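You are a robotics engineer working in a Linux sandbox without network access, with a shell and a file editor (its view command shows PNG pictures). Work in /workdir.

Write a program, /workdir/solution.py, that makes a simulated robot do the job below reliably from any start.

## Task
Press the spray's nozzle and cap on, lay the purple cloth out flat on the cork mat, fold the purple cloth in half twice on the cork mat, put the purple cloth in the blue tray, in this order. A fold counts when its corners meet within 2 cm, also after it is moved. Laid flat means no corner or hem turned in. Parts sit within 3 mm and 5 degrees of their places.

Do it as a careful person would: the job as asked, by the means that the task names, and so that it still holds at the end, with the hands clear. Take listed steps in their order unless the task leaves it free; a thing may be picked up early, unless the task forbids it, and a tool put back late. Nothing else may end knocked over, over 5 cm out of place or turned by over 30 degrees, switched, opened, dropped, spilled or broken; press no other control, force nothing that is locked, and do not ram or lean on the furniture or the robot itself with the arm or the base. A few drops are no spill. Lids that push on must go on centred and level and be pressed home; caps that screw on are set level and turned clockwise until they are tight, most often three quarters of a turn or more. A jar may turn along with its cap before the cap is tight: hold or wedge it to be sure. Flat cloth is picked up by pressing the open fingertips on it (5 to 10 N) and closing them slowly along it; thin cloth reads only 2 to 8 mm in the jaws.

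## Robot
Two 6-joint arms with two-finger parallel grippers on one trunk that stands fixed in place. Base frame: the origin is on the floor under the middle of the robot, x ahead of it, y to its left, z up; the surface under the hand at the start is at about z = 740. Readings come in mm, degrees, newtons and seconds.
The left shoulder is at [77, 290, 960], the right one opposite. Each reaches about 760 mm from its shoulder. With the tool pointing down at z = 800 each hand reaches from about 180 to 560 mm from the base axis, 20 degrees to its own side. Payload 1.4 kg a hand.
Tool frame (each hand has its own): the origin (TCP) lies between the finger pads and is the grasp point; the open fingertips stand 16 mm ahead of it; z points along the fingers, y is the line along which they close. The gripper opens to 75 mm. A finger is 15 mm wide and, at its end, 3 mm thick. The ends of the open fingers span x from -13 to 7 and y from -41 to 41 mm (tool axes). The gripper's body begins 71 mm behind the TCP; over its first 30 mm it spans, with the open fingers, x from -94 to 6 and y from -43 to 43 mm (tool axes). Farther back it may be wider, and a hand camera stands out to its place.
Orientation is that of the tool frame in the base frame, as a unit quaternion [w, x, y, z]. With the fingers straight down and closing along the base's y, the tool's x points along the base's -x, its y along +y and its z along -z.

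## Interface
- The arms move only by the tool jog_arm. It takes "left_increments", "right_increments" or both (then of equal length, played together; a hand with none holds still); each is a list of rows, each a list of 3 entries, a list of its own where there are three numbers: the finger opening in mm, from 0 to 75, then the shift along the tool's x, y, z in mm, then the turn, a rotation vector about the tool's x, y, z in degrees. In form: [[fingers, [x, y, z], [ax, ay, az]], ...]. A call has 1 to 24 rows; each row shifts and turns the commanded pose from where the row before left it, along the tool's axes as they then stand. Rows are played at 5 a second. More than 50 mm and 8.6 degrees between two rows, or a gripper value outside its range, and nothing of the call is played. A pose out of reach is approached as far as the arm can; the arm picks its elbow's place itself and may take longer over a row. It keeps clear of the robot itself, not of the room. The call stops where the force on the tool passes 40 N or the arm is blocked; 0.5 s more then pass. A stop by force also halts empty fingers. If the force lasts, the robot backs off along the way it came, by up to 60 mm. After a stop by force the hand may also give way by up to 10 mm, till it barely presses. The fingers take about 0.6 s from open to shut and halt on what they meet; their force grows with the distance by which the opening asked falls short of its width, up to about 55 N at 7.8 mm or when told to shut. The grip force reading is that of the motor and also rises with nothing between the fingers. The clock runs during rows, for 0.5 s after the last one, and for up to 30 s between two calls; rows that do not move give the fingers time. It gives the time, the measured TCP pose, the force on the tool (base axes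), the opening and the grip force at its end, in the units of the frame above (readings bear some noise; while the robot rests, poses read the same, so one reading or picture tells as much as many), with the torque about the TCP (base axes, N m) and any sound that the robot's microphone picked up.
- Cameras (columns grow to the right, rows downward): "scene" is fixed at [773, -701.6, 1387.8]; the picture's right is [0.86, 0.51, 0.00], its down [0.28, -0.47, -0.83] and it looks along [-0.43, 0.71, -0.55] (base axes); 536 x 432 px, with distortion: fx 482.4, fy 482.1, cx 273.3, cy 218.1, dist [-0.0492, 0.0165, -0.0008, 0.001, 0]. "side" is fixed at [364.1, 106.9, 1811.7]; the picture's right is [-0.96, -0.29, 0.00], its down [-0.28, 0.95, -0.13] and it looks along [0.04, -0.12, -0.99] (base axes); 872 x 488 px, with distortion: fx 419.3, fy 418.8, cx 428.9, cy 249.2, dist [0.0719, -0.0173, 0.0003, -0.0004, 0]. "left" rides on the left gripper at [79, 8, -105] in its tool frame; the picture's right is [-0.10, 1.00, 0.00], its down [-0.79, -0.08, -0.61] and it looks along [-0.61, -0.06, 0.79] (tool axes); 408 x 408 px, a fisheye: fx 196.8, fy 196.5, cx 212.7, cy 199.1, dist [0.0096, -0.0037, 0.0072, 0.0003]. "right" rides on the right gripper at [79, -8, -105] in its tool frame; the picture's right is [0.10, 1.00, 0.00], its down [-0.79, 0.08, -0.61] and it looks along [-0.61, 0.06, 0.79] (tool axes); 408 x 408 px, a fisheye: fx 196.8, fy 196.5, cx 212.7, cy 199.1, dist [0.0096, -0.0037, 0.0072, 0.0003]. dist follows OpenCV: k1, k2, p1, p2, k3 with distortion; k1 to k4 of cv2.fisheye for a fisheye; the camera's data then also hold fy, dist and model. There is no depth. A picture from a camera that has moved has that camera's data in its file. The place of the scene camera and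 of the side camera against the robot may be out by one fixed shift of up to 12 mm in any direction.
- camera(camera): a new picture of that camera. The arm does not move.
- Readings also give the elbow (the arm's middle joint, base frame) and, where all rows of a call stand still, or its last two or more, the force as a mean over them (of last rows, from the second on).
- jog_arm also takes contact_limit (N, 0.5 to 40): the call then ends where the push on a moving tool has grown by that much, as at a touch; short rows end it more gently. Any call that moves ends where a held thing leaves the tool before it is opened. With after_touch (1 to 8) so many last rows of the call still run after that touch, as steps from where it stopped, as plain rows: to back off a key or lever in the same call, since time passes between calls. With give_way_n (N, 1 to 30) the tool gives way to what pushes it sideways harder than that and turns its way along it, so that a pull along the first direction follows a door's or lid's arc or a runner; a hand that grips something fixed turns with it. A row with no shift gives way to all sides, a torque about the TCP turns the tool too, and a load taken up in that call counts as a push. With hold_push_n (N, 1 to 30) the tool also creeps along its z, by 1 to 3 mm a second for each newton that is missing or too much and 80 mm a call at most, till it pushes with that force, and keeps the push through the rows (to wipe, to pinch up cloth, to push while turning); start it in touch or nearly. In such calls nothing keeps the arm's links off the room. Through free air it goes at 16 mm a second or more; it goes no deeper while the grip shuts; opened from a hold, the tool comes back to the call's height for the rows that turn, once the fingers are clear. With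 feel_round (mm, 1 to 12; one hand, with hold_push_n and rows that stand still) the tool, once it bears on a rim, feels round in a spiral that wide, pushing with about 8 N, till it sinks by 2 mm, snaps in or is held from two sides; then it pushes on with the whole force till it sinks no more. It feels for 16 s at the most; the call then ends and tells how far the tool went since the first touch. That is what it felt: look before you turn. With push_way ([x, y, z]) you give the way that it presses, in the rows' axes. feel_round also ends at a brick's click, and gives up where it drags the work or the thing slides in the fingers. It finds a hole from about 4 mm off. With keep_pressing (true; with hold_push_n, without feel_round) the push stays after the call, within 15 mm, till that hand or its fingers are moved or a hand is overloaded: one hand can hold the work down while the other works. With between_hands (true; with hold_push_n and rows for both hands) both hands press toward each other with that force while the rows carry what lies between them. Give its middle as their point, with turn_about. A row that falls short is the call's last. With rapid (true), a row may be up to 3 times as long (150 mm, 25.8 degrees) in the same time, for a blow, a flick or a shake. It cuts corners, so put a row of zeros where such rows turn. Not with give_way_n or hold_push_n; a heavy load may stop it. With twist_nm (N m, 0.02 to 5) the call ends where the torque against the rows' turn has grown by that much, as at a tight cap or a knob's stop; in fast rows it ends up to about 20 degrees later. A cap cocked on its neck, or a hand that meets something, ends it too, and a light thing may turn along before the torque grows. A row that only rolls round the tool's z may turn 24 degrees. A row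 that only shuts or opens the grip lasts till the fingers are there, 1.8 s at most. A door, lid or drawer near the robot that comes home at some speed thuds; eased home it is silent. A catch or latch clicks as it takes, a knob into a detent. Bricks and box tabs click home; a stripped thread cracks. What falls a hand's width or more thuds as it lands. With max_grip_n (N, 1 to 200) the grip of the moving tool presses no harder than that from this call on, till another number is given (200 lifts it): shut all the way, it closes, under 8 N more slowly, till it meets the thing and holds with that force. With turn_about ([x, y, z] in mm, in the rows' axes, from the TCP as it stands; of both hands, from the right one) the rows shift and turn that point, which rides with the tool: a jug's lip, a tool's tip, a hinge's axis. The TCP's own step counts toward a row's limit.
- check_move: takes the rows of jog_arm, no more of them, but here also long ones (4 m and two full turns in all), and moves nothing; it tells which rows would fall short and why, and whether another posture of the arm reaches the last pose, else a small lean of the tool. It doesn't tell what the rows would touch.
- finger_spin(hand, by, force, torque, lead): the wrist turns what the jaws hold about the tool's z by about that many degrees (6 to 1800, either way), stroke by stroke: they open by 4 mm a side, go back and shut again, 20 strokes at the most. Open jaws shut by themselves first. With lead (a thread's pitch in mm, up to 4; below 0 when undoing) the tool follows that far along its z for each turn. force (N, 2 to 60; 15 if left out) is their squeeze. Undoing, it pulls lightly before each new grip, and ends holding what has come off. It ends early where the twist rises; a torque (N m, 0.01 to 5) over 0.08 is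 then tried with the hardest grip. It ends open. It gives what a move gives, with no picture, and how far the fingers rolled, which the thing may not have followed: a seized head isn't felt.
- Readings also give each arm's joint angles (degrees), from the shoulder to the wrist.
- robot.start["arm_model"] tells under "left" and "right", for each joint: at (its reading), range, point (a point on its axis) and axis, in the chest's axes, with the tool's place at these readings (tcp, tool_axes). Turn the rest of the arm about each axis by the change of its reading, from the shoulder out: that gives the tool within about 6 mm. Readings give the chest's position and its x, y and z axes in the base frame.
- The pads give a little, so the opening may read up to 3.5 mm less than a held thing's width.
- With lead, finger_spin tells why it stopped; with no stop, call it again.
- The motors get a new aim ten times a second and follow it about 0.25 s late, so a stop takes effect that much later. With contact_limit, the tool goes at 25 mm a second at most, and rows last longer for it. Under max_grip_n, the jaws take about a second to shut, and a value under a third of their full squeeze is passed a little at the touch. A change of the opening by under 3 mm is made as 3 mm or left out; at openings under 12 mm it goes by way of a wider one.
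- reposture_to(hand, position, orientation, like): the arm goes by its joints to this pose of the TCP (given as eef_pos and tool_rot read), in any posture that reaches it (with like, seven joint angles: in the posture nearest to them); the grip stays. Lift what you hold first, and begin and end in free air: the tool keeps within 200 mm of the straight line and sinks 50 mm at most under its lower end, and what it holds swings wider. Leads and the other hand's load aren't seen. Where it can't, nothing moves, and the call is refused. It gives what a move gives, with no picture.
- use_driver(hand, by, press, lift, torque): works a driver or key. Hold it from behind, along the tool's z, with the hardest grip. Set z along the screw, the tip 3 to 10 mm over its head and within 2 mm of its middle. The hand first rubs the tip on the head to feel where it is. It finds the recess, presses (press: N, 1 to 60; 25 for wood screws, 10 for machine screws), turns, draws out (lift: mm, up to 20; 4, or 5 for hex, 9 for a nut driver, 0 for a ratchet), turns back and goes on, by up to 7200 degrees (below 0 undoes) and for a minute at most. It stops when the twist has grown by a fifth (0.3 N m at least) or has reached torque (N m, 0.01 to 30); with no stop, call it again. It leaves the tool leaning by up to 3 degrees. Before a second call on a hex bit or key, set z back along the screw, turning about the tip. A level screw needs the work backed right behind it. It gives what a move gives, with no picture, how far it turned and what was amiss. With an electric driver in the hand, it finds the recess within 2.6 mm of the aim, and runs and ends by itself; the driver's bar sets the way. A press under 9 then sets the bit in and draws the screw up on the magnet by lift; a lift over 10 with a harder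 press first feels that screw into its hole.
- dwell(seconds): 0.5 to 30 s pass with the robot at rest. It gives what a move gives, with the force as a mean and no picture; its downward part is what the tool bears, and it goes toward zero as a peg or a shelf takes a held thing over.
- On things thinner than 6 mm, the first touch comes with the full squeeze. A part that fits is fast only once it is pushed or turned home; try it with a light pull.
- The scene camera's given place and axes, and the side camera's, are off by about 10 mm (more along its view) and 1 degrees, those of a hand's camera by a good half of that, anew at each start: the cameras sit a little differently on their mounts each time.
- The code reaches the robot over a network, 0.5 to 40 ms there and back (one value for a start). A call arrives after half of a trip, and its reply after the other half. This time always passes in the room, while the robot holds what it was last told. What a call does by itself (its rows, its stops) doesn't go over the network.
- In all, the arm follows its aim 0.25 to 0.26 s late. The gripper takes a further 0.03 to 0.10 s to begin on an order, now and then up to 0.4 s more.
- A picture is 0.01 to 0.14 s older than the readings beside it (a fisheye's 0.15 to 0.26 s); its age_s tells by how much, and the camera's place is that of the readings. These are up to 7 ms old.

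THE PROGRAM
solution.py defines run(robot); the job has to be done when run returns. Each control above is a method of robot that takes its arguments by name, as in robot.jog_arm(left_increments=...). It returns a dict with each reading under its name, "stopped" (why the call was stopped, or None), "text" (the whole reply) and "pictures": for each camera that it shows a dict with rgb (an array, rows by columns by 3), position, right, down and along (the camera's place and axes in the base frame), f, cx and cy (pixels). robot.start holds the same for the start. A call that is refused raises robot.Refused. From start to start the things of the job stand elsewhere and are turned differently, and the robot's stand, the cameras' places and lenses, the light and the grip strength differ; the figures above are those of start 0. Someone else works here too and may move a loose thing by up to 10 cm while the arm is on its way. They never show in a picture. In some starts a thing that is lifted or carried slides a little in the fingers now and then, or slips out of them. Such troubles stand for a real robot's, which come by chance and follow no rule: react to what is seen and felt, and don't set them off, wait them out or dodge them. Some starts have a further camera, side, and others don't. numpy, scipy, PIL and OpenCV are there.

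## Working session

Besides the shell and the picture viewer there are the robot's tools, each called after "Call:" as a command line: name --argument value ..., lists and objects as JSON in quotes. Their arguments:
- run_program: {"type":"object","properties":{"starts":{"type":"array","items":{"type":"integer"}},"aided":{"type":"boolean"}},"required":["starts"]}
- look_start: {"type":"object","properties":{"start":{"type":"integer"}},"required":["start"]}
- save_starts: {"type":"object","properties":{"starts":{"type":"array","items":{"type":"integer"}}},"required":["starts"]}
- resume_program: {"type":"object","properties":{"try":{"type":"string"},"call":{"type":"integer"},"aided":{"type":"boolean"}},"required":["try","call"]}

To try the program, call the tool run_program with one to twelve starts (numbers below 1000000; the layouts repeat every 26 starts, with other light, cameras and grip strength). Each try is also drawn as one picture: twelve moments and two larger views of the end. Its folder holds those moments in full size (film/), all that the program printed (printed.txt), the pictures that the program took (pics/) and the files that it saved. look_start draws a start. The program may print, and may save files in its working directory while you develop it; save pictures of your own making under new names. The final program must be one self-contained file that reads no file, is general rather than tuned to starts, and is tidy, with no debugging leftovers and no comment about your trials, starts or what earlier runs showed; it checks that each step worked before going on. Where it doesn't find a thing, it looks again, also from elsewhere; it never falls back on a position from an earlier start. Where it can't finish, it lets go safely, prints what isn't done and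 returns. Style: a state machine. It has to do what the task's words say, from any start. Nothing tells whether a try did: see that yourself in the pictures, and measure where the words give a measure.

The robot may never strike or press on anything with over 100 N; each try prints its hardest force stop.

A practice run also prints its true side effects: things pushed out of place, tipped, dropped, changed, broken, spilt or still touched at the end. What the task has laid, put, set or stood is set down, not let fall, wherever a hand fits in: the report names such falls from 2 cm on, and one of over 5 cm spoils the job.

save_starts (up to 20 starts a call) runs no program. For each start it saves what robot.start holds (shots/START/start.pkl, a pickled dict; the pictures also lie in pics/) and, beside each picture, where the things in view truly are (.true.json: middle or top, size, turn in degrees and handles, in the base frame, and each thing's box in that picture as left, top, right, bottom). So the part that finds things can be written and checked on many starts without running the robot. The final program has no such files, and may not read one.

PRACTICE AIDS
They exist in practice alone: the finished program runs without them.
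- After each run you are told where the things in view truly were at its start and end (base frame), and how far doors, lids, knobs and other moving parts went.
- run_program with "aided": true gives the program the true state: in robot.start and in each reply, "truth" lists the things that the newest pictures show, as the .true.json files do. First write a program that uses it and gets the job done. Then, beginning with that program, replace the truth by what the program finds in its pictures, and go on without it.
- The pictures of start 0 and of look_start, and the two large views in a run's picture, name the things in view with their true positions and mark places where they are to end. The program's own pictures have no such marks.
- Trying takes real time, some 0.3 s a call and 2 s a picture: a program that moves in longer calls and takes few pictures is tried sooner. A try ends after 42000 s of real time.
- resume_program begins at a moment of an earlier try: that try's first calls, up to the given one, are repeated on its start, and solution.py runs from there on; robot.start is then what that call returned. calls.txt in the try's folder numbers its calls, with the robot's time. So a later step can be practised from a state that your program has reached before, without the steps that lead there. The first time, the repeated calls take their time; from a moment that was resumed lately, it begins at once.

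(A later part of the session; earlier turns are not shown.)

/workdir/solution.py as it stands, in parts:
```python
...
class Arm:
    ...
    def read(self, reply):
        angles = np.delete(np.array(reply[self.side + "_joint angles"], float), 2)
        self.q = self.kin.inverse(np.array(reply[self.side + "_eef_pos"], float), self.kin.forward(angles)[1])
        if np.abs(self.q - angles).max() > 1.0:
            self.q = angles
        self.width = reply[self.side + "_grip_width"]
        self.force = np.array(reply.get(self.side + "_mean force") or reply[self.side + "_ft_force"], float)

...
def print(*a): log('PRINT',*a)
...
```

```bash
cd /workdir; cat src/fold.py src/pile.py
```

```text
# ---------------------------------------------------------------- folding and stowing
# For a fold, corners are taken by their edges, led over an arc and laid on the other corners.

class Hold:
    """A corner of the cloth, from which one edge runs along a way and the other to a side.

    To take it, one finger pins the cloth at a depth and an inset while the other rakes the edge that lies across the way toward it.
    The hand's yaw is chosen so that it can afterwards come back by a turn."""

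    OUTSIDE = 10.0

    def __init__(self, corner, way, side, depth, inset=14.0, turn=0.0):
        self.corner, self.way, self.side = corner, way, side
        self.depth, self.inset, self.turn = depth, inset, turn

    @classmethod
    def on(cls, quad, way, side, *place):
        """The hold at that corner of a quadrangle whose edges run nearest to a way and a side."""
        axis = np.abs(unit(quad.ways) @ way).argmax() % 2
        line = unit(quad.ways[axis] - quad.ways[axis + 2])
        way = line * np.sign(line @ way)
        side = np.cross(UP, way) * np.sign(np.cross(UP, way) @ side)
        return cls(quad.corners[(quad.corners @ (way + side)).argmin()], way, side, *place)

    @property
    def pin(self):
        return self.corner + self.way * self.depth + self.side * self.inset

    def grid(self, onward, aside, z=MAT_Z + 2.0):
        """Points at distances from the corner; rows run along the way."""
        return at_height(self.corner, z) + onward[:, None, None] * self.way + aside[None, :, None] * self.side

    def sight(self, views, sideways=True, reach=70.0):
        """Put the corner where views show it, within reach of where it was taken to be."""
        steps = np.arange(-reach, reach + 20.0)
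        grid = self.grid(steps, steps)
        cloth, ground = (np.max([view.sample(kind(view.image), grid) for view in views], axis=0) for kind in (purple, bare))
        patches = blobs(ndimage.binary_opening((cloth > 0.5) & (ground < 0.5), iterations=2), 400)
        if not patches:
            raise Failed("the cloth's corner is not to be seen")
        cells = np.argwhere(patches[0])
        tip, edges = cells[cells.sum(1).argmin()], []
        for axis in (0, 1):
            lines = np.arange(tip[1 - axis] + 6, min(tip[1 - axis] + 30, len(steps)))
            edges.append(np.median(patches[0].argmax(axis)[lines]) if len(lines) else tip[axis])
        onward, aside = (tip + edges) / 2.0 + steps[0] - 0.5
        self.corner = self.corner + onward * self.way + aside * self.side * sideways
        tag(views[-1], 'corner'); log('   corner', ints([onward, aside]), at_corner(self))


def rake_postures(holds):
    """Postures with level jaws that close along the holds' ways."""
    tilts = np.arange(-35.0, 56.0, 2.5)
    options = {arm: np.vstack([tool_axes(np.full_like(tilts, heading(hold.way) + turn), tilts) for turn in (-90.0, 90.0)])
               for arm, hold in holds.items()}
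    yaws = {arm: heading(-options[arm][..., 0]) for arm in holds}
    spots = {arm: hold.pin - hold.way * hold.depth * 0.7 for arm, hold in holds.items()}
    costs = {arm: np.tile((tilts - 12.0) ** 2 / 40.0, 2) + 0.2 * np.abs(wrap(yaws[arm] - outward(arm, hold.pin)))
             + 1000.0 * (np.abs(wrap(yaws[arm] - hold.turn + arm.kin.sign * 25.0)) > 105.0)
             + 1000.0 * (arm.rig.tray.beside(spots[arm]) < 28.0) for arm, hold in holds.items()}
    return spots, *best_postures(spots, options, costs, (0.0, 60.0))


def slide(rig, holds, postures, openings, push, clear, dip, leads):
    """Press the fingertips down from a clear height, one on each pin, and slide the other, a dip lower, through openings.

    The hand leads against the finger's friction, and presses less where the jaws are nearly shut."""
    def pose(arm, opening, height, ahead=0.0, share=1.0):
        way = holds[arm].way
        axes = from_rotvec(np.cross(way, UP) * np.degrees(share * dip / max(opening, 16.0))) @ postures[arm]
        return tip_pose(holds[arm].pin + way * (ahead - opening / 2.0) + UP * (height - dip / 2.0), axes)

    def command(arm, goal, force):
        give = arm.kin.deflection(arm.q, arm.LINK_GIVE + arm.MOTOR_GIVE) * -force
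        (point, axes), (aim, aim_axes) = hovers[arm], arm.aimed
        return goal[0] + aim - point + give[:3], from_rotvec(give[3:]) @ aim_axes @ axes.T @ goal[1]

    hovers = {arm: pose(arm, openings[0], clear) for arm in holds}
    rig.play({arm: path(arm.aimed, hovers[arm], 15.0) + [None] for arm in holds}, dict.fromkeys(holds, openings[:1]))
    for _ in range(2):
        settle(rig, hovers)
    rows = [(openings[0], height, 0.0, 1.0, 0.0) for height in np.arange(clear - 7.0, 3.0, -7.0)]
    rows += [(openings[0], 2.0, 0.0, 1.0, push * share) for share in (0.0, 0.5, 1.0, 1.0, 1.0)]
    for k, opening in enumerate(openings[1:]):
        share = np.interp(opening, (4.0, 16.0), (0.25, 1.0))
        rows.append((opening, 2.0, leads[0] * min(k + 1, 3) * share + leads[1] * min(k + 1, 6) / 6.0, share, push * share))
    rows += rows[-1:] * 3
    poses, done = {arm: [command(arm, pose(arm, *row[:4]), row[4]) for row in rows] for arm in holds}, 0
    while done < len(rows):
        done += slip_row(rig.play({arm: poses[arm][done:] for arm in holds}, dict.fromkeys(holds, [row[0] for row in rows[done:]]),
                                  exact=True, max_grip_n=200.0)) or len(rows)
    log('   rake', [(arm.side[0], h.depth, yt(postures[arm]), ints(rot(2, -heading(h.way)) @ (tip_of(arm.pose) - h.pin)), arm.width, round(arm.force[2])) for arm, h in holds.items()])


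def take(rig, seen, holds, layers=1):
    """Look at corners from close by, take them and lift them a little. A hand that gets nothing tries again, farther in."""
    empty = holds
    for views in (seen.views, [], []):
        spots, postures, cost = rake_postures(empty)
        if cost > 1000.0:
            raise Failed("the cloth's corners are out of reach")
        for arm, view in hover(rig, seen, spots, postures).items():
            holds[arm].sight(views + [view], bool(views), 28.0 if views else 45.0)
        openings = np.linspace(max(hold.depth for hold in empty.values()) + Hold.OUTSIDE, SHUT, 10)
        slide(rig, empty, postures, openings, PAR['pushes'][layers - 1], 14.0, (1.3, PAR['dip2'])[layers - 1], PAR['leads'][layers - 1])
        rig.play({arm: path(arm.pose, (arm.point + UP * 14.0 + hold.way * PAR['slack'][layers - 1], arm.axes)) for arm, hold in empty.items()})
        held('taken', holds)
        empty = {arm: hold for arm, hold in holds.items() if arm not in holding(rig)}
        if not empty:
            return
        for arm, hold in empty.items():
            arm.fingers(30.0, 3)
            hold.depth += 4.0
    raise Failed("the fingers did not get the cloth")


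def let_fall(rig, ways, opening, heights, sweep=0.0):
    """Open the jaws forward along ways, level them, and sweep on, so that the rear finger lays the held edges over.

    The heights, over the mat, are that of the sweep and the least for the front finger."""
    plans = {}
    for arm, way in ways.items():
        start, first = tip_of(arm.aimed), arm.aimed[1]
        front = first[:, 1] * np.sign(first[:, 1] @ way)
        lean = -np.degrees(np.arcsin(front[2]))
        rows = [(width, 0.0, 0.0) for width in np.linspace(SHUT, opening, 5)[1:]] + [(opening, share, 0.0) for share in (0.25, 0.5, 0.75, 1.0)]
        rows += [(opening, 1.0, onward) for onward in np.linspace(0.0, sweep, 7)[1:]] * (sweep > 0.0)
        plans[arm] = []
        for width, share, onward in rows:
            turn = leaning(np.eye(3), way, -share * np.clip(lean, 0.0, 33.0))
            reach = turn @ front * width
            rear = max(start[2] + share * (MAT_Z + heights[0] - start[2]) * (sweep > 0.0), MAT_Z + heights[1] - reach[2])
            plans[arm].append(tip_pose(at_height(start, rear) + way * onward + reach / 2.0, turn @ first))
    rig.play(plans, dict.fromkeys(ways, [row[0] for row in rows]))
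    rise(rig, list(ways), UP * 50.0)


def put_back(rig, arm, hold):
    """Lay a corner down where it was taken."""
    rig.play({arm: path(arm.aimed, tip_pose(hold.pin + UP * 10.0, arm.aimed[1]), 12.0)})
    let_fall(rig, {arm: -hold.way}, 24.0, (0.0, 0.0))
    lying('put', {arm: hold})


def take_pair(rig, seen, hold):
    """Take two corners that lie on each other with the right hand. The left hand's camera shows if the lower one stays behind."""
    arm = rig.right
    for _ in range(3):
        take(rig, seen, {arm: hold}, 2)
        rise(rig, [arm], UP * 30.0 + hold.way * PAR['slack'][2])
        glide(rig, {rig.left: (hold.corner + vec(-60.0, 200.0, 190.0), tool_axes(-50.0, 15.0))})
        view, spots = rig.left.glimpse(), hold.grid(np.arange(14.0, 36.0), np.arange(6.0, 26.0))
        cloth, ground = (np.mean(view.sample(kind(view.image), spots) > 0.5) for kind in (purple, bare))
        lying('far', {arm: Hold.on(Quad(seen), -hold.way, hold.side, 0.)}, False); tag(view, 'under'); log('   under', round(float(cloth), 2), round(float(ground), 2)); held('lifted', {arm: hold})
        if arm in holding(rig) and arm.width > PAR['two'] and ground >= cloth:
            return
        put_back(rig, arm, hold)
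        hold.depth += PAR['more2']
    raise Failed("the fingers did not get both layers")


def leaning(axes, way, degrees):
    """A posture leaned so that the hand's body leads along a way."""
    return from_rotvec(np.cross(UP, way) * degrees) @ axes


def lay_on(rig, goals, tips, opening, heights, sweep):
    """Bring the fingertips exactly to points before the goals, and let the held corners fall on these."""
    settle(rig, {arm: tip_pose(tip, arm.aimed[1]) for arm, tip in tips.items()})
    lying('down', goals, False)
    let_fall(rig, {arm: -goal.way for arm, goal in goals.items()}, opening, heights, sweep)
    lying('laid', goals, False)


def fold_away(rig, holds, goals, pull):
    """Draw the cloth nearer by its held near corners, and lay these on the far ones.

    Where the hands cannot come back far enough, they do the rest of the pull by rising."""
    def go(starts, ends, stages, step=16.0):
        """Stages are shares of the ways from starts to ends, heights and leans."""
        carry(rig, {arm: [starts[arm] + (ends[arm] - starts[arm]) * share + UP * height for share, height, _ in stages] for arm in holds},
              {arm: [leaning(postures[arm], -back, lean) for *_, lean in stages] for arm in holds}, step)

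    def ends():
        return {arm: goal.pin + goal.way * PAR['back1'] - goal.side * PAR['out1'][arm is rig.right] for arm, goal in goals.items()}

    postures = {arm: tool_axes(heading(-arm.axes[:, 0]), 12.0) for arm in holds}
    first = {arm: at_height(tip_of(arm.pose), MAT_Z) for arm in holds}
    back = -sum(hold.way for hold in holds.values()) / 2.0
    level = np.clip(min(point[0] for point in first.values()) - 235.0, 0.0, pull)
    nearest, starts = ({arm: point + back * length for arm, point in first.items()} for length in (level, pull))
    top = max(22.0, np.sqrt((pull - level) * PAR['lift1']))
    go(first, nearest, [(0.03, 22.0, 0.0), (0.35, 22.0, 0.0), (0.7, 22.0, 0.0), (1.0, 22.0, 0.0), (1.0, top, 0.0)], 14.0)
    for goal in goals.values():
        goal.corner = goal.corner + back * max(pull - 15.0, 0.0)
    held('pulled', holds); lying('far', goals, False)
    go(starts, ends(), [(share, height, 0.0) for share, height in PAR['arc1'][0] if share * 250.0 > pull - level])
    for arm, goal in goals.items():
        goal.sight([arm.glimpse()])
    go(starts, ends(), PAR['down1'], 10.0)
    lay_on(rig, goals, {arm: end + UP * PAR['down1'][-1][1] for arm, end in ends().items()}, *PAR['fall1'])


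def fold_across(rig, hold, goal):
    """Lay the held end of the once folded cloth on its other end.

    The hand swings low and wide about the loose end of the new crease, so that the rest of the flap rolls over after it.
    A stage is the hand's bearing from there, its height, its distance against that at the start, and its turn, lean and added tilt."""
    arm = rig.right
    start, end = at_height(tip_of(arm.pose), MAT_Z), goal.pin + goal.way * PAR['back2'] - goal.side * PAR['out2']
    first, middle = np.degrees(np.arcsin(-arm.axes[2, 0])), (start + end) / 2.0
    leans = np.arange(PAR['lean2'], -11.0, -5.0)
    last = np.array([leaning(tool_axes(heading(hold.way) + 90.0, first - 15.0), hold.way, lean) for lean in leans])
    most = leans[(strain(arm, *tip_pose(end + UP * PAR['arc2'][-1][1], last)) + np.arange(len(leans)) * 10.0).argmin()]
    log('   lean', most)
    points, postures = [], []
    for bearing, height, share, turn, lean, tilt in PAR['arc2']:
        level = np.sqrt(share ** 2 - (max(height - 14.0, 0.0) / norm(start - middle)) ** 2)
        points.append(middle + rot(2, bearing) @ (start - middle) * level + UP * height)
        postures.append(rot(2, turn) @ leaning(tool_axes(heading(hold.way) + 90.0, first + tilt), hold.way, min(lean, most)))
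    carry(rig, {arm: points}, {arm: postures}, 13.0)
    both('arc', arm, hold, goal, postures[-1])
    lay_on(rig, {arm: goal}, {arm: points[-1]}, *PAR['fall2'])


def over_tray(rig, sights):
    """Views by the left hand's camera from places (x, y from the mat's middle) and yaws, one after the other."""
    for x, y, yaw in sights:
        pose = vec(min(rig.mat.centre[0], 500.0) + x, rig.mat.centre[1] + y, 1000.0), tool_axes(yaw, 35.0)
        glide(rig, {rig.left: pose, rig.right: home(rig.right)}, {rig.left: [OPEN]})
        yield rig.left.look()


def find_tray(rig):
    """Place the tray by the left hand's camera and the fixed ones, from as many places as it takes."""
    views = [view for view in map(rig.look, rig.fixed) if view.placed]
    for view in over_tray(rig, [(0.0, 260.0, 15.0), (-60.0, 300.0, 0.0), (20.0, 150.0, 40.0)]):
        views.append(view)
        tray = Tray.find([view], rig.mat) or Tray.find(views, rig.mat)
        if tray is not None:
            return tray
    raise Failed("the tray is not to be seen")


def take_apex(rig, seen, arm):
    """Take the twice folded cloth by the corner where its creases meet. Returns the way that this corner points."""
    corner, inside, outside = Hold.on(Quad(seen), along(0.0), along(-90.0), 0.0), 24.0, 16.0
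    way = -unit(corner.way + corner.side)
    apex = seen.points[(seen.points @ way).argmax()]
    _, postures, cost = rake_postures({arm: Hold(apex, -way, corner.side, inside, 0.0, 70.0)})
    if cost > 1000.0:
        raise Failed("the folded cloth is out of reach")
    tips = {arm: apex - way * (inside - outside) / 2.0}
    hover(rig, seen, tips, postures)
    lower(rig, tips, postures, inside + outside, 26.0, 2)
    stack('before', arm)
    stroke(rig, {arm: -way * ((inside + outside) / 2.0 + PAR['lead3'])}, (inside + outside, SHUT), 8.0)
    check_grip(rig, [arm], inside + outside)
    stack('rake', arm)
    return way


def tow(rig, arm, way):
    """Draw the folded cloth by its apex over the tray's corner, and lay it down inside.

    It trails in line with its diagonal, so that no layer is pulled askew. Returns the bearing that its loose corners end at."""
    start, stages = tip_of(arm.aimed), []
    for x, y, z in PAR['track']:
        stages.append(at_height(rig.tray.centre, MAT_Z) + rig.tray.axes @ vec(min(x, 746.0 - rig.tray.centre[0]), y, z))
    track = np.array(waypoints([start, start + along(heading(way) - 50.0) * 40.0 + UP * 22.0] + stages, 5.0))
    turns = [heading(way)]
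    for step in np.diff(track, axis=0):
        turns.append(turns[-1] + np.degrees(np.cross(along(turns[-1]), step)[2] / 125.0))
    yaws = np.maximum(np.array(turns) - 90.0, np.interp(rig.tray.local(track)[:, 1], *PAR['yaws']))
    tilts = np.clip((norm((track - arm.kin.base)[:, :2]) - 470.0) / 4.2, 12.0, 52.0)
    wishes = np.array([tool_axes(yaw, tilt) @ rot(2, yaw + 90.0 - turn) for yaw, tilt, turn in zip(yaws, tilts, turns)])
    picks = np.arange(len(track))[::-8][::-1]
    log('   turns', ints(np.array(turns)[picks]), ints(yaws[picks]))
    for part in np.split(picks, np.searchsorted(rig.tray.local(track[picks])[:, 1], PAR['parts'])):
        carry(rig, {arm: track[part]}, {arm: wishes[part]}, 14.0)
        stack('tow', arm, wishes[part[-1]])
    let_fall(rig, {arm: along(90.0)}, *PAR['fall3'])
    stack('free', arm)
    return turns[-1] - 180.0


# ---------------------------------------------------------------- judging a fold

def line_filters(across=1.2, length=4.0):
    """Filters that answer to thin dark lines of every direction."""
    x, y = np.mgrid[-10:11, -10:11]
    filters = []
    for cos, sin, _ in along(np.arange(0.0, 180.0, 15.0)):
        a, b = (x * cos + y * sin) / across, (y * cos - x * sin) / length
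        bell = np.exp(-(a ** 2 + b ** 2) / 2.0)
        kernel = (a ** 2 - np.average(a ** 2, weights=bell)) * bell
        filters.append(kernel / kernel[kernel > 0.0].sum())
    return filters


def layer_edges(view, grid):
    """On a grid of 1 mm: where a view shows cloth, and how plainly it shows the dark line that the edge of a layer makes."""
    cloth = ndimage.binary_opening(view.sample(purple(view.image), grid) > 0.5)
    hidden = ndimage.binary_opening(~cloth & (view.sample(bare(view.image), grid) < 0.5), iterations=2)
    inner = ndimage.binary_erosion(cloth, iterations=2, border_value=1) & ~ndimage.binary_dilation(hidden, iterations=7)
    shade = np.log(view.sample(view.image.sum(-1), grid) + 0.05)
    shade = shade[tuple(ndimage.distance_transform_edt(~inner, return_distances=False, return_indices=True))]
    answers = np.array([cv2.filter2D(shade, -1, kernel) for kernel in line_filters()])
    grain = 1.48 * np.median(np.abs(answers[:, inner])) if inner.any() else 0.0
    return cloth, inner * answers.max(0) / np.hypot(PAR['k'] * grain, PAR['floor'])


class Pile:
    """Corners that lie on each other, as a close view shows them: the outline's outermost points and the top layer's corner.

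    The top layer's rim is where rays from within it first meet an edge. Where its corner stands up, the rim is blunt or notched."""

    def __init__(self, view, hold, z):
        self.hold, steps = hold, np.arange(-35.0, 110.0)
        grid = hold.grid(steps, steps, z)
        cloth, edges = layer_edges(view, grid)
        patches = blobs(cloth, 3000)
        if not patches:
            raise Failed("the cloth's corners are not to be seen")
        cells = np.argwhere(patches[0])
        cells = cells[norm(cells - cells[cells.sum(1).argmin()]) < PAR['near']]
        points = [cells[(cells @ way[:2]).argmin()] for way in along(np.array(PAR['fan']))]
        seed, ways = np.min(points, axis=0) + PAR['seed'], -along(np.arange(5.0, 86.0, 2.0))[:, :2]
        rays = np.moveaxis(seed + ways[:, None] * np.arange(0.0, 80.0, 0.5)[:, None], -1, 0)
        inside = ndimage.map_coordinates(patches[0].astype(float), rays, order=1) > 0.5
        stops = (ndimage.map_coordinates(edges, rays, order=1) > 1.0) | (inside[:, ::-1].cumsum(1)[:, ::-1] == 0)
        rim = seed + ways * 0.5 * ndimage.median_filter(stops.argmax(1), 5, mode="nearest")[:, None]
        points.append(rim[rim.sum(1) < rim.sum(1).min() + 2.0].mean(0))
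        self.top = grid[0, 0] + points[-1] @ [hold.way, hold.side]
        before, middle, after = (np.pad(rim, [(0, 0), (0, 1)])[k:len(rim) - 12 + k] for k in (0, 6, 12))
        notch = np.cross(unit(after - before), middle - before)[:, 2]
        blunt = (points[-1].sum() - rim[norm(rim - points[-1]) < 22.0].min(0).sum()) / np.sqrt(2.0)
        self.spread = pdist(points).max()
        points += [middle[notch.argmax(), :2]] if notch.max() > PAR['notch'] else []
        self.apart = np.hypot(pdist(points).max(), np.interp(blunt, (5.0, 10.0), (7.0, 17.0)))


def eye_on(rig, point, bearing):
    """A close view from above of a corner that points to a bearing, by that hand whose camera gets there best."""
    wish, options = unit(UP + 0.09 * along(bearing)), []
    for arm in rig.arms:
        mount, back = arm.model.camera_mount()[0], -along(outward(arm, point))
        for nearer, aside, distance in itertools.product((0.0, 0.15, 0.3, 0.5, 0.8), (0.0, -0.2, 0.2), (160.0, 210.0)):
            way = unit(wish + nearer * back + aside * np.cross(UP, back))
            sights = -unit(way * distance + along(bearing) * vec(-15.0, 60.0)[:, None]) @ POSTURES
            good = ((np.abs(sights[..., 0] + 0.15) < 0.32) & (sights[..., 2] > 0.75)).all(1)
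            points, axes = point + way * distance - POSTURES[good] @ mount, POSTURES[good]
            costs = strain(arm, points, axes, (0.0, -30.0)) + 30.0 * norm(sights[good, :, :2].mean(1) + [0.25, 0.0])
            options.append((costs.min() + 90.0 * norm(way - wish) + 0.3 * distance, arm, points[costs.argmin()], axes[costs.argmin()]))
    cost, arm, *pose = min(options, key=lambda option: option[0])
    if cost > 1000.0:
        raise Failed("no camera gets near the cloth's corners")
    glide(rig, {each: pose if each is arm else home(each) for each in rig.arms}, {arm: [OPEN]})
    return arm.look()


def pile_at(rig, quad, bearing):
    """The corners that point to a bearing from the middle of a folded cloth."""
    hold = Hold.on(quad, along(bearing + 135.0), along(bearing - 135.0), 10.0, 10.0)
    view = eye_on(rig, hold.pin, heading(-hold.way - hold.side))
    note(view, hold, bearing, 85)
    return Pile(view, hold, MAT_Z + 7.0)


def press_down(rig, found):
    """Stroke a corner that stands up outward with the right hand's fingertips, and hold it down for a while."""
    arm, inward = rig.right, unit(found.hold.way + found.hold.side)
    spot = at_height(found.top, MAT_Z)
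    _, postures, cost = rake_postures({arm: Hold(spot, inward, inward, 0.0, 0.0)})
    if cost > 1000.0:
        raise Failed("the cloth's corners are out of reach")
    glide(rig, {arm: tip_pose(spot + inward * 30.0 + UP * 70.0, postures[arm]), rig.left: home(rig.left)}, {arm: [10.0]})
    lower(rig, {arm: spot + inward * 30.0}, postures, 10.0, PAR['h7'] + 6.0, 2)
    rig.play({arm: path(arm.aimed, (arm.aimed[0] - inward * (30.0 - PAR['in7']) - UP * 6.0, arm.aimed[1]), 5.0)})
    pile('stroked')
    for _ in range(PAR['n7']):
        stroke(rig, {arm: np.zeros(3)}, (10.0, 10.0), PAR['push7'])
    pile('pressed'); held('press', {arm: Hold(spot, inward, np.cross(UP, inward), 0.)})
    rise(rig, [arm])
    pile('left')
```

```bash
cd /workdir; cat src/exp_fold5.py; cat tools/dev.sh; python3 - <<'E'
import re
s=open('solution.py').read()
ns={}
exec(compile(s,'s','exec'),ns)
print(ns['PAR'])
E
python3 tools/h2.py 141 | cut -c1-400
```

```text
PAR.update(k=4.,floor=.015,near=45.,fan=(20.,45.,70.,79.),seed=40.,notch=2.,leads=((2.,0.),(3.,4.)),h7=14.,in7=3.,n7=4,push7=5.,nearly=32.,meet=20.,pressfrom=18.,patience=7000.,close1=False,
  out1=(-6.,1.),out2=2.,back2=3.5,depth2=20.,quarter=195.,short=175.,long=35.)
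def closeups(q,tag): LAST['what']=tag
def note(v,hold,bearing,e):
    v.tag='close_'+LAST.get('what',''); v.mount=(hold.corner,hold.way,hold.side,e); w=v.origin-hold.corner
    log('   closeup',LAST.get('what'),int(heading(w)),int(np.degrees(np.arcsin(unit(w)[2]))),int(norm(w)))
def swing(a,b,c): return [(20,65,a,-5,5,-5),(45,90,a,-20,10,-10),(70,75,b,-35,15,-15),(90,58,b,-45,20,-15),(110,50,c,-45,25,-15),(130,46,c,-35,30,-15),(150,42,.98,-22,35,-15),(168,32,.99,-8,40,-15),(180,15,1.,0,40,-15)]
def draw(what,*a):
    _draw(what)
    if 'sw' in PAR: PAR['arc2']=swing(*dict(n=(.9,.92,.95),w=(.97,.98,.98))[PAR['sw']])
PAR.update(bend=.5,faint=.5,long1=130,run=.55)
PAR.update(arm=12.)
PAR.update(out1=(-2.,3.),back1=-2.,back2=-2.,depth2=21.,inset2=16.,arc2=swing(.97,.98,.98),nearly=22.,meet=19.3,n7=2,short=162.,long=14.)
PAR.update(lift1=310.,edge=508.,ease=-9.,meet1=17.,meet=18.,notch=3.,patience=9000.,track=[(-185,-228,26),(-128,-140,52),(-60,-38,52),(-10,33,42),(20,74,30)])
#!/bin/bash
# usage: dev.sh "python settings"   (dev build of the state machine)
cd /workdir; (cat src/kin.py src/view.py src/calib.py src/arm.py src/plan.py src/parts.py src/spray.py src/clothsee.py src/cloth.py src/fold.py src/pile.py src/job.py src/main.py src/dev.py src/exp_base.py src/exp_job.py src/exp_fold3.py src/exp_fold4.py src/exp_fold5.py $EXTRA; echo "STOP=();CHECK=()"; echo "$1") > solution.py; python3 -m py_compile solution.py
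{'want1': 0.0, 'want2': 0.0, 'g3': 40.0, 'short': 162.0, 'long': 14.0, 'quarter': 195.0, 'skew': 0.0, 'taut': 0, 'ease': -9.0, 'jaws': 't', 'jw': 0.3, 'depth': 26.0, 'open': 44.0, 'prof': [(24.0, 75.0), (7.0, 32.0), (0.0, 12.0)], 'dips': (1.3, 1.6), 'pushes': (7.0, 20.0), 'far': 430.0, 'overs': (7.0, 4.0), 'in3': 26.0, 'lean3': 0.0, 'fall3': (16.0, (0.0, 5.0)), 'h3': [22, 26, 32, 42, 52, 58, 58, 58], 'prof3': ((110.0, 58.0), (58.0, 50.0), (22.0, 30.0), (0.0, 14.0)), 'hx': 12.0, 'lean1': 15.0, 'pre': 20.0, 'depth1': 21.0, 'depth2': 21.0, 'fall2': (18.0, (12.0, 8.0), 26.0), 'arc2': [(20, 65, 0.97, -5, 5, -5), (45, 90, 0.97, -20, 10, -10), (70, 75, 0.98, -35, 15, -15), (90, 58, 0.98, -45, 20, -15), (110, 50, 0.98, -45, 25, -15), (130, 46, 0.98, -35, 30, -15), (150, 42, 0.98, -22, 35, -15), (168, 32, 0.99, -8, 40, -15), (180, 15, 1.0, 0, 40, -15)], 'how3': 'stroke', 'more2': 2.0, 'fine': (20.0, 36.0), 'lean2': 40.0, 'sink1': 6.0, 'leads': ((2.0, 0.0), (3.0, 4.0)), 'slack': (0.0, 8.0, 16.0), 'fall1': (22.0, (9.0, 5.0), 24.0), 'rakefrom': 0.0, 'depth0': 21.0, 'again': 60.0, 'fall0': (22.0, (9.0, 5.0), 20.0), 'out2': 2.0, 'lead3': 3.0, 'out1': (-2.0, 3.0), 'dip2': 1.6, 'inset2': 16.0, 'track': [(-185, -228, 26), (-128, -140, 52), (-60, -38, 52), (-10, 33, 42), (20, 74, 30)], 'yaws': ((-200.0, -20.0, 70.0), (-60.0, -22.0, 0.0)), 'parts': (-130.0, -10.0), 'depth4': 24.0, 'less': (-8.0, 4.0, 16.0, 28.0), 'tilt5': 10.0, 'past': 6.0, 'push5': 3.0, 'arc1': ([(0.04, 35.0), (0.22, 70.0), (0.46, 112.0), (0.66, 92.0)], [(0.8, 60.0), (0.92, 28.0)]), 'h2': 15.0, 'half': (146.0, 146.0), 'early2': 0.0, 'two': 1.95, 'push6': 6.0, 'back1': -2.0, 'down1': [(0.76, 68.0, 0.0), (0.9, 34.0, 15.0), (1.0, 11.0, 15.0)], 'back2': -2.0, 'wipe': (16.0, 72.0), 'lead6': 0.0, 'pin1': (7.0, 24.0), 'pin2': (9.0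, 24.0), 'dip6': -4.0, 'k': 4.0, 'floor': 0.015, 'near': 45.0, 'fan': (20.0, 45.0, 70.0, 79.0), 'seed': 40.0, 'notch': 3.0, 'h7': 14.0, 'in7': 3.0, 'n7': 2, 'push7': 5.0, 'nearly': 22.0, 'meet': 21.0, 'pressfrom': 18.0, 'patience': 9000.0, 'close1': False, 'bend': 0.5, 'faint': 0.5, 'long1': 130, 'run': 0.55, 'arm': 12.0, 'lift1': 310.0, 'edge': 508.0, 'meet1': 22.0}
54:
     5sp [208]    332s 508.0 S146,149,289,305 [-1,5,-1],[1,-6,-2] r8 l30 !the_cloth's_corners_are_out_of_rea !the_cloth_was_not_carried_all_the_
    11sp [583]   1005s 508.0 S132,151,303,304 [3,15,4],[22,-14,-8]
     5sp [784]   1336s 430.0 S143,151,296,300 [2,-3,-7],[13,-2,-12] r17 l27 ^40 [4,5,6][4,-2,3][-9,-5,12] 17>[19,20] TOW [4,-1,8][-2,-3,7][-5,8,11] 14>[4,8] DONE |1sp
56:
     6sp [233]    387s 508.0 S145,145,294,295 [16,10,-11],[2,-2,-11] r7 l16 ^10 [-5,-6,13][-5,-14,0][-1,3,6] 18>[17,18] TOW [-7,3,18][-17,-1,0][2,4,5] 20>[18,20] DONE
     4sp [483]    754s 508.0 S147,147,293,297 [0,-2,-1],[2,4,0] r8 l12 ^10 [4,-13,7][0,-26,6][-1,-3,1] 26>[17,28] P [4,-13,6][1,-26,6][-1,-3,1] 26>[15,17] TOW !the_fingers_did_not_get_the_cloth [5,-12,6][1,-26,6][-1,-3,1] 26>[17,18] TOW !the_fingers_did_not_get_the_cloth [5,-11,6][1,-25,6][-1,-3,1] 25>[17,18] TOW !the_fingers_did_not_get_the_cloth [5,-11,6][1,-26,6][-1,-3,1] 26>[17,19] TOW !the_fi
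     5sp [856]   1325s 508.0 S145,146,295,298 [6,8,-11],[18,-5,-16] r23 |3sp
59:
     3sp [145]    217s 430.0 S145,148,287,296 [-27,5,-11],[-3,-7,0] r10 l1 ^40 x !the_fingers_did_not_get_the_cloth
     6sp [403]    610s 508.0 S143,148,297,297 [-2,7,0],[-2,-2,-1] r7 l8 ^30 [8,-21,3][3,-16,0][10,8,4] 29>[33,33]
     6sp [650]    993s 430.0 S132,149,294,299 [-3,1,-12],[-21,-13,7]
     3sp [785]   1199s 430.0 S148,149,295,296 [-2,8,0],[-15,8,-13] r4 l10 ^40 [16,-5,14][16,-9,13][15,-13,8] 22>[7,17] TOW [5,1,12][0,-1,12][-1,-1,9] 13>[6,15] DONE
     3sp [970]   1471s 508.0 |0sp
60:
     3sp [168]    234s 508.0 S134,153,298,301 [-5,17,-8],[11,1,2]
     3sp [287]    439s 430.0 S146,147,295,299 [7,-3,-7],[8,2,-6] r9 l9 ^15 [-6,-8,15][-4,-24,0][-4,1,2] 25>[29,33]
     5sp [538]    853s 430.0 S130,136,285,299 [8,11,-13],[-7,0,-2]
     6sp [753]   1218s 508.0 S141,145,287,301 [-20,5,-11],[-17,-7,-1] r33 |5sp
63: !the_fingers_did_not_come_down_roun !the_cloth_was_not_carried_all_the_
     5sp [526]    667s 508.0 S143,148,293,300 [-4,1,-3],[0,-4,-2] r35
     2sp [622]    820s 430.0 S140,151,292,304 [1,6,-1],[1,-1,-2]
     5sp [817]   1138s 430.0 S141,146,293,299 [-25,13,4],[15,-9,-14] r20 l34
     2sp [913]   1294s 508.0 S146,146,294,299 [13,3,-7],[8,3,7] r25 |4sp
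64: !the_cloth_was_not_carried_all_the_
     6sp [234]    388s 430.0 S146,146,288,302 [19,2,-5],[6,-8,2] r15 l23 ^10 [-7,1,5][-37,-11,9][6,12,-4] 50>[47,48]
     4sp [409]    666s 430.0 S147,148,297,297 [2,-2,0],[-6,-5,-6] r11 l10 ^20 [8,-3,16][4,-7,13][6,7,2] 18>[25,27]
     3sp [575]    927s 508.0 S145,147,293,300 [23,7,-9],[1,-2,-1] r6 l23 ^5 [-2,-3,0][-34,-23,-4][4,7,-1] 48>None
     3sp [719]   1155s 430.0 S147,148,290,300 [-5,2,-13],[17,-18,-2] r18 l6 ^5 [-16,-3,19][-9,-10,7][-13,17,2] 27>[17,24] P [-14,-7,16][-9,-10,5][-13,17,2] 27>[19,20] TOW [-17,7,16][-19,3,5][6,19,1] 29>[22,24] |4sp
67: !the_cloth_was_not_carried_all_the_
     6sp [247]    406s 508.0 S132,152,293,300 [-1,9,-3],[20,-7,-14]
     3sp [378]    613s 430.0 S146,150,297,299 [-3,-2,-2],[0,-5,3] r16 l1 ^20 [4,14,5][-3,-25,12][5,10,-4] 40>[37,38]
     6sp [684]   1063s 430.0 S147,150,280,304 [-6,-2,-18],[-22,-1,-16] r49 !the_cloth_left_the_fingers |7sp
70:
     4sp [172]    260s 508.0 S129,140,295,298 [26,6,-7],[32,-4,-27] !the_cloth_was_not_carried_all_the_ !the_cloth_was_not_carried_all_the_
     9sp [482]    791s 508.0 S147,149,297,299 [-5,0,-1],[11,-11,-2] r17 l22 !the_cloth's_corners_are_out_of_rea S147,149,297,299 [-5,0,-1],[11,-11,-2] r17 l20 !the_cloth's_corners_are_out_of_rea S147,149,298,299 [-5,0,-1],[11,-11,-2] r17 l23 !the_cloth's_corners_are_out_of_rea S147,149,297,299 [-5,0,-1],[11,-11,-2] r17 l21 !the_cloth's_corners_are_out_of_rea S147,150,297,299 [-5,0,-1],[11,-11,-2] 
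72:
     5sp [203]    303s 430.0 S139,146,290,300 [-2,2,-2],[-2,-7,-13]
     2sp [291]    441s 430.0 S143,147,292,300 [4,5,-21],[-3,0,-4] r6 l13 ^40 [15,10,7][16,0,-7][1,2,0] 19>[10,23] P [14,10,7][17,2,-3][-1,3,1] 18>[10,15] TOW [13,-10,9][3,-13,-3][1,2,1] 18>[11,22] !the_cloth_was_not_carried_all_the_
     5sp [579]    877s 508.0 S142,151,296,299 [0,8,4],[36,3,-16] r3 l23 ^5 [3,5,13][2,5,2][-3,-5,4] 14>[25,27]
     5sp [806]   1225s 508.0 S147,151,294,300 [-14,16,-2],[-5,7,-7] r4 l32
     3sp [934]   1434s 430.0 S146,149,291,299 [-6,5,-9],[13,5,-8] r16 l7 |0sp
76:
     3sp [151]    219s 430.0 S148,149,292,301 [-6,12,-16],[-7,-2,-23] r7 l28 ^40 [7,9,21][15,-15,13][27,5,9] 28>[31,32]
     5sp [386]    575s 430.0 S148,148,294,299 [-13,5,-4],[9,2,-7] r13 l14 ^30 [-10,11,17][8,9,6][-8,-1,3] 22>[17,24] P [-6,11,18][8,8,6][-8,-1,3] 21>[17,24]
     2sp [528]    783s 430.0 !the_cloth_is_not_where_it_was_seen !the_fingers_did_not_get_the_cloth
     3sp [664]    992s 508.0 S145,149,295,298 [5,5,2],[5,-1,8] r17 l9 ^15 [-5,3,-3][-7,-5,-2][-8,2,-6] 10>[52,52] !the_cloth_was_not_carried_all_the_ |7sp
78:
     3sp [143]    212s 430.0 S140,152,293,300 [9,19,-10],[15,-5,-14]
     2sp [264]    393s 508.0 S147,147,298,299 [-6,-9,-5],[9,-3,-8] r11 l26 ^-5 [-45,15,5][-11,-19,14][0,6,6] 48>[48,48] !the_cloth_was_not_carried_all_the_
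    12sp [649]   1035s 430.0 S147,150,294,301 [0,5,12],[5,-2,-1] r6 l23 ^5 [-12,0,5][-17,6,12][-3,1,2] 21>[12,14] TOW [-9,20,7][7,30,9][-2,3,1] 32>[20,22]
     4sp [884]   1385s 508.0 S147,149,301,301 [4,7,-9],[7,0,-6] r7 l8 !the_cloth's_corners_are_out_of_rea S147,149,301,302 [4,7,-9],[7,0,-6] r8 l8 !the_cloth's_corners_are_out_of_rea S147,149,301,301 [4,7,-9],[7,0,-6] r9 l9 !the_cloth's_corners_are_out_of_rea S147,149,301,301 [4,7,-9],[7,0,-6] r7 l8 !the_cloth's_corners_are_out_of_rea S147,149,301,301 [4,7,-9],[7,0,-6] r9 l8 |0sp
91: !the_cloth_was_not_carried_all_the_
     6sp [253]    407s 430.0 S145,148,293,298 [-3,-3,-1],[2,0,-6] r6 l4 ^30 [-2,25,12][-1,19,5][6,6,6] 27>[27,31]
     5sp [474]    758s 508.0 S141,146,291,300 [-10,5,1],[17,-2,-3] r31
     6sp [696]   1148s 430.0 S142,149,287,300 [9,7,3],[7,-10,-18] r9 l14 ^25 [-4,7,9][-15,-8,8][1,6,13] 21>[28,29]
     2sp [814]   1327s 430.0 S144,150,290,300 [1,-4,0],[3,-2,-9] r14 l9 ^25 [10,-2,13][3,-5,11][3,2,2] 16>[18,21] TOW [-21,-17,7][-27,-13,7][1,-1,1] 31>[11,13] DONE |1sp
430.0 23 median [-2.  5. -5.  2. -2. -6.] mad [ 5.9  5.9  7.4 10.4  4.4  8.9] sd [10.   5.9  7.7 10.7  5.7  7.2] both<=13 0.43
508.0 60 median [ -5.   0.  -1.  11. -11.  -2.] mad [0. 0. 0. 0. 0. 0.] sd [7.3 4.6 3.6 7.2 5.2 5. ] both<=13 0.18
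```

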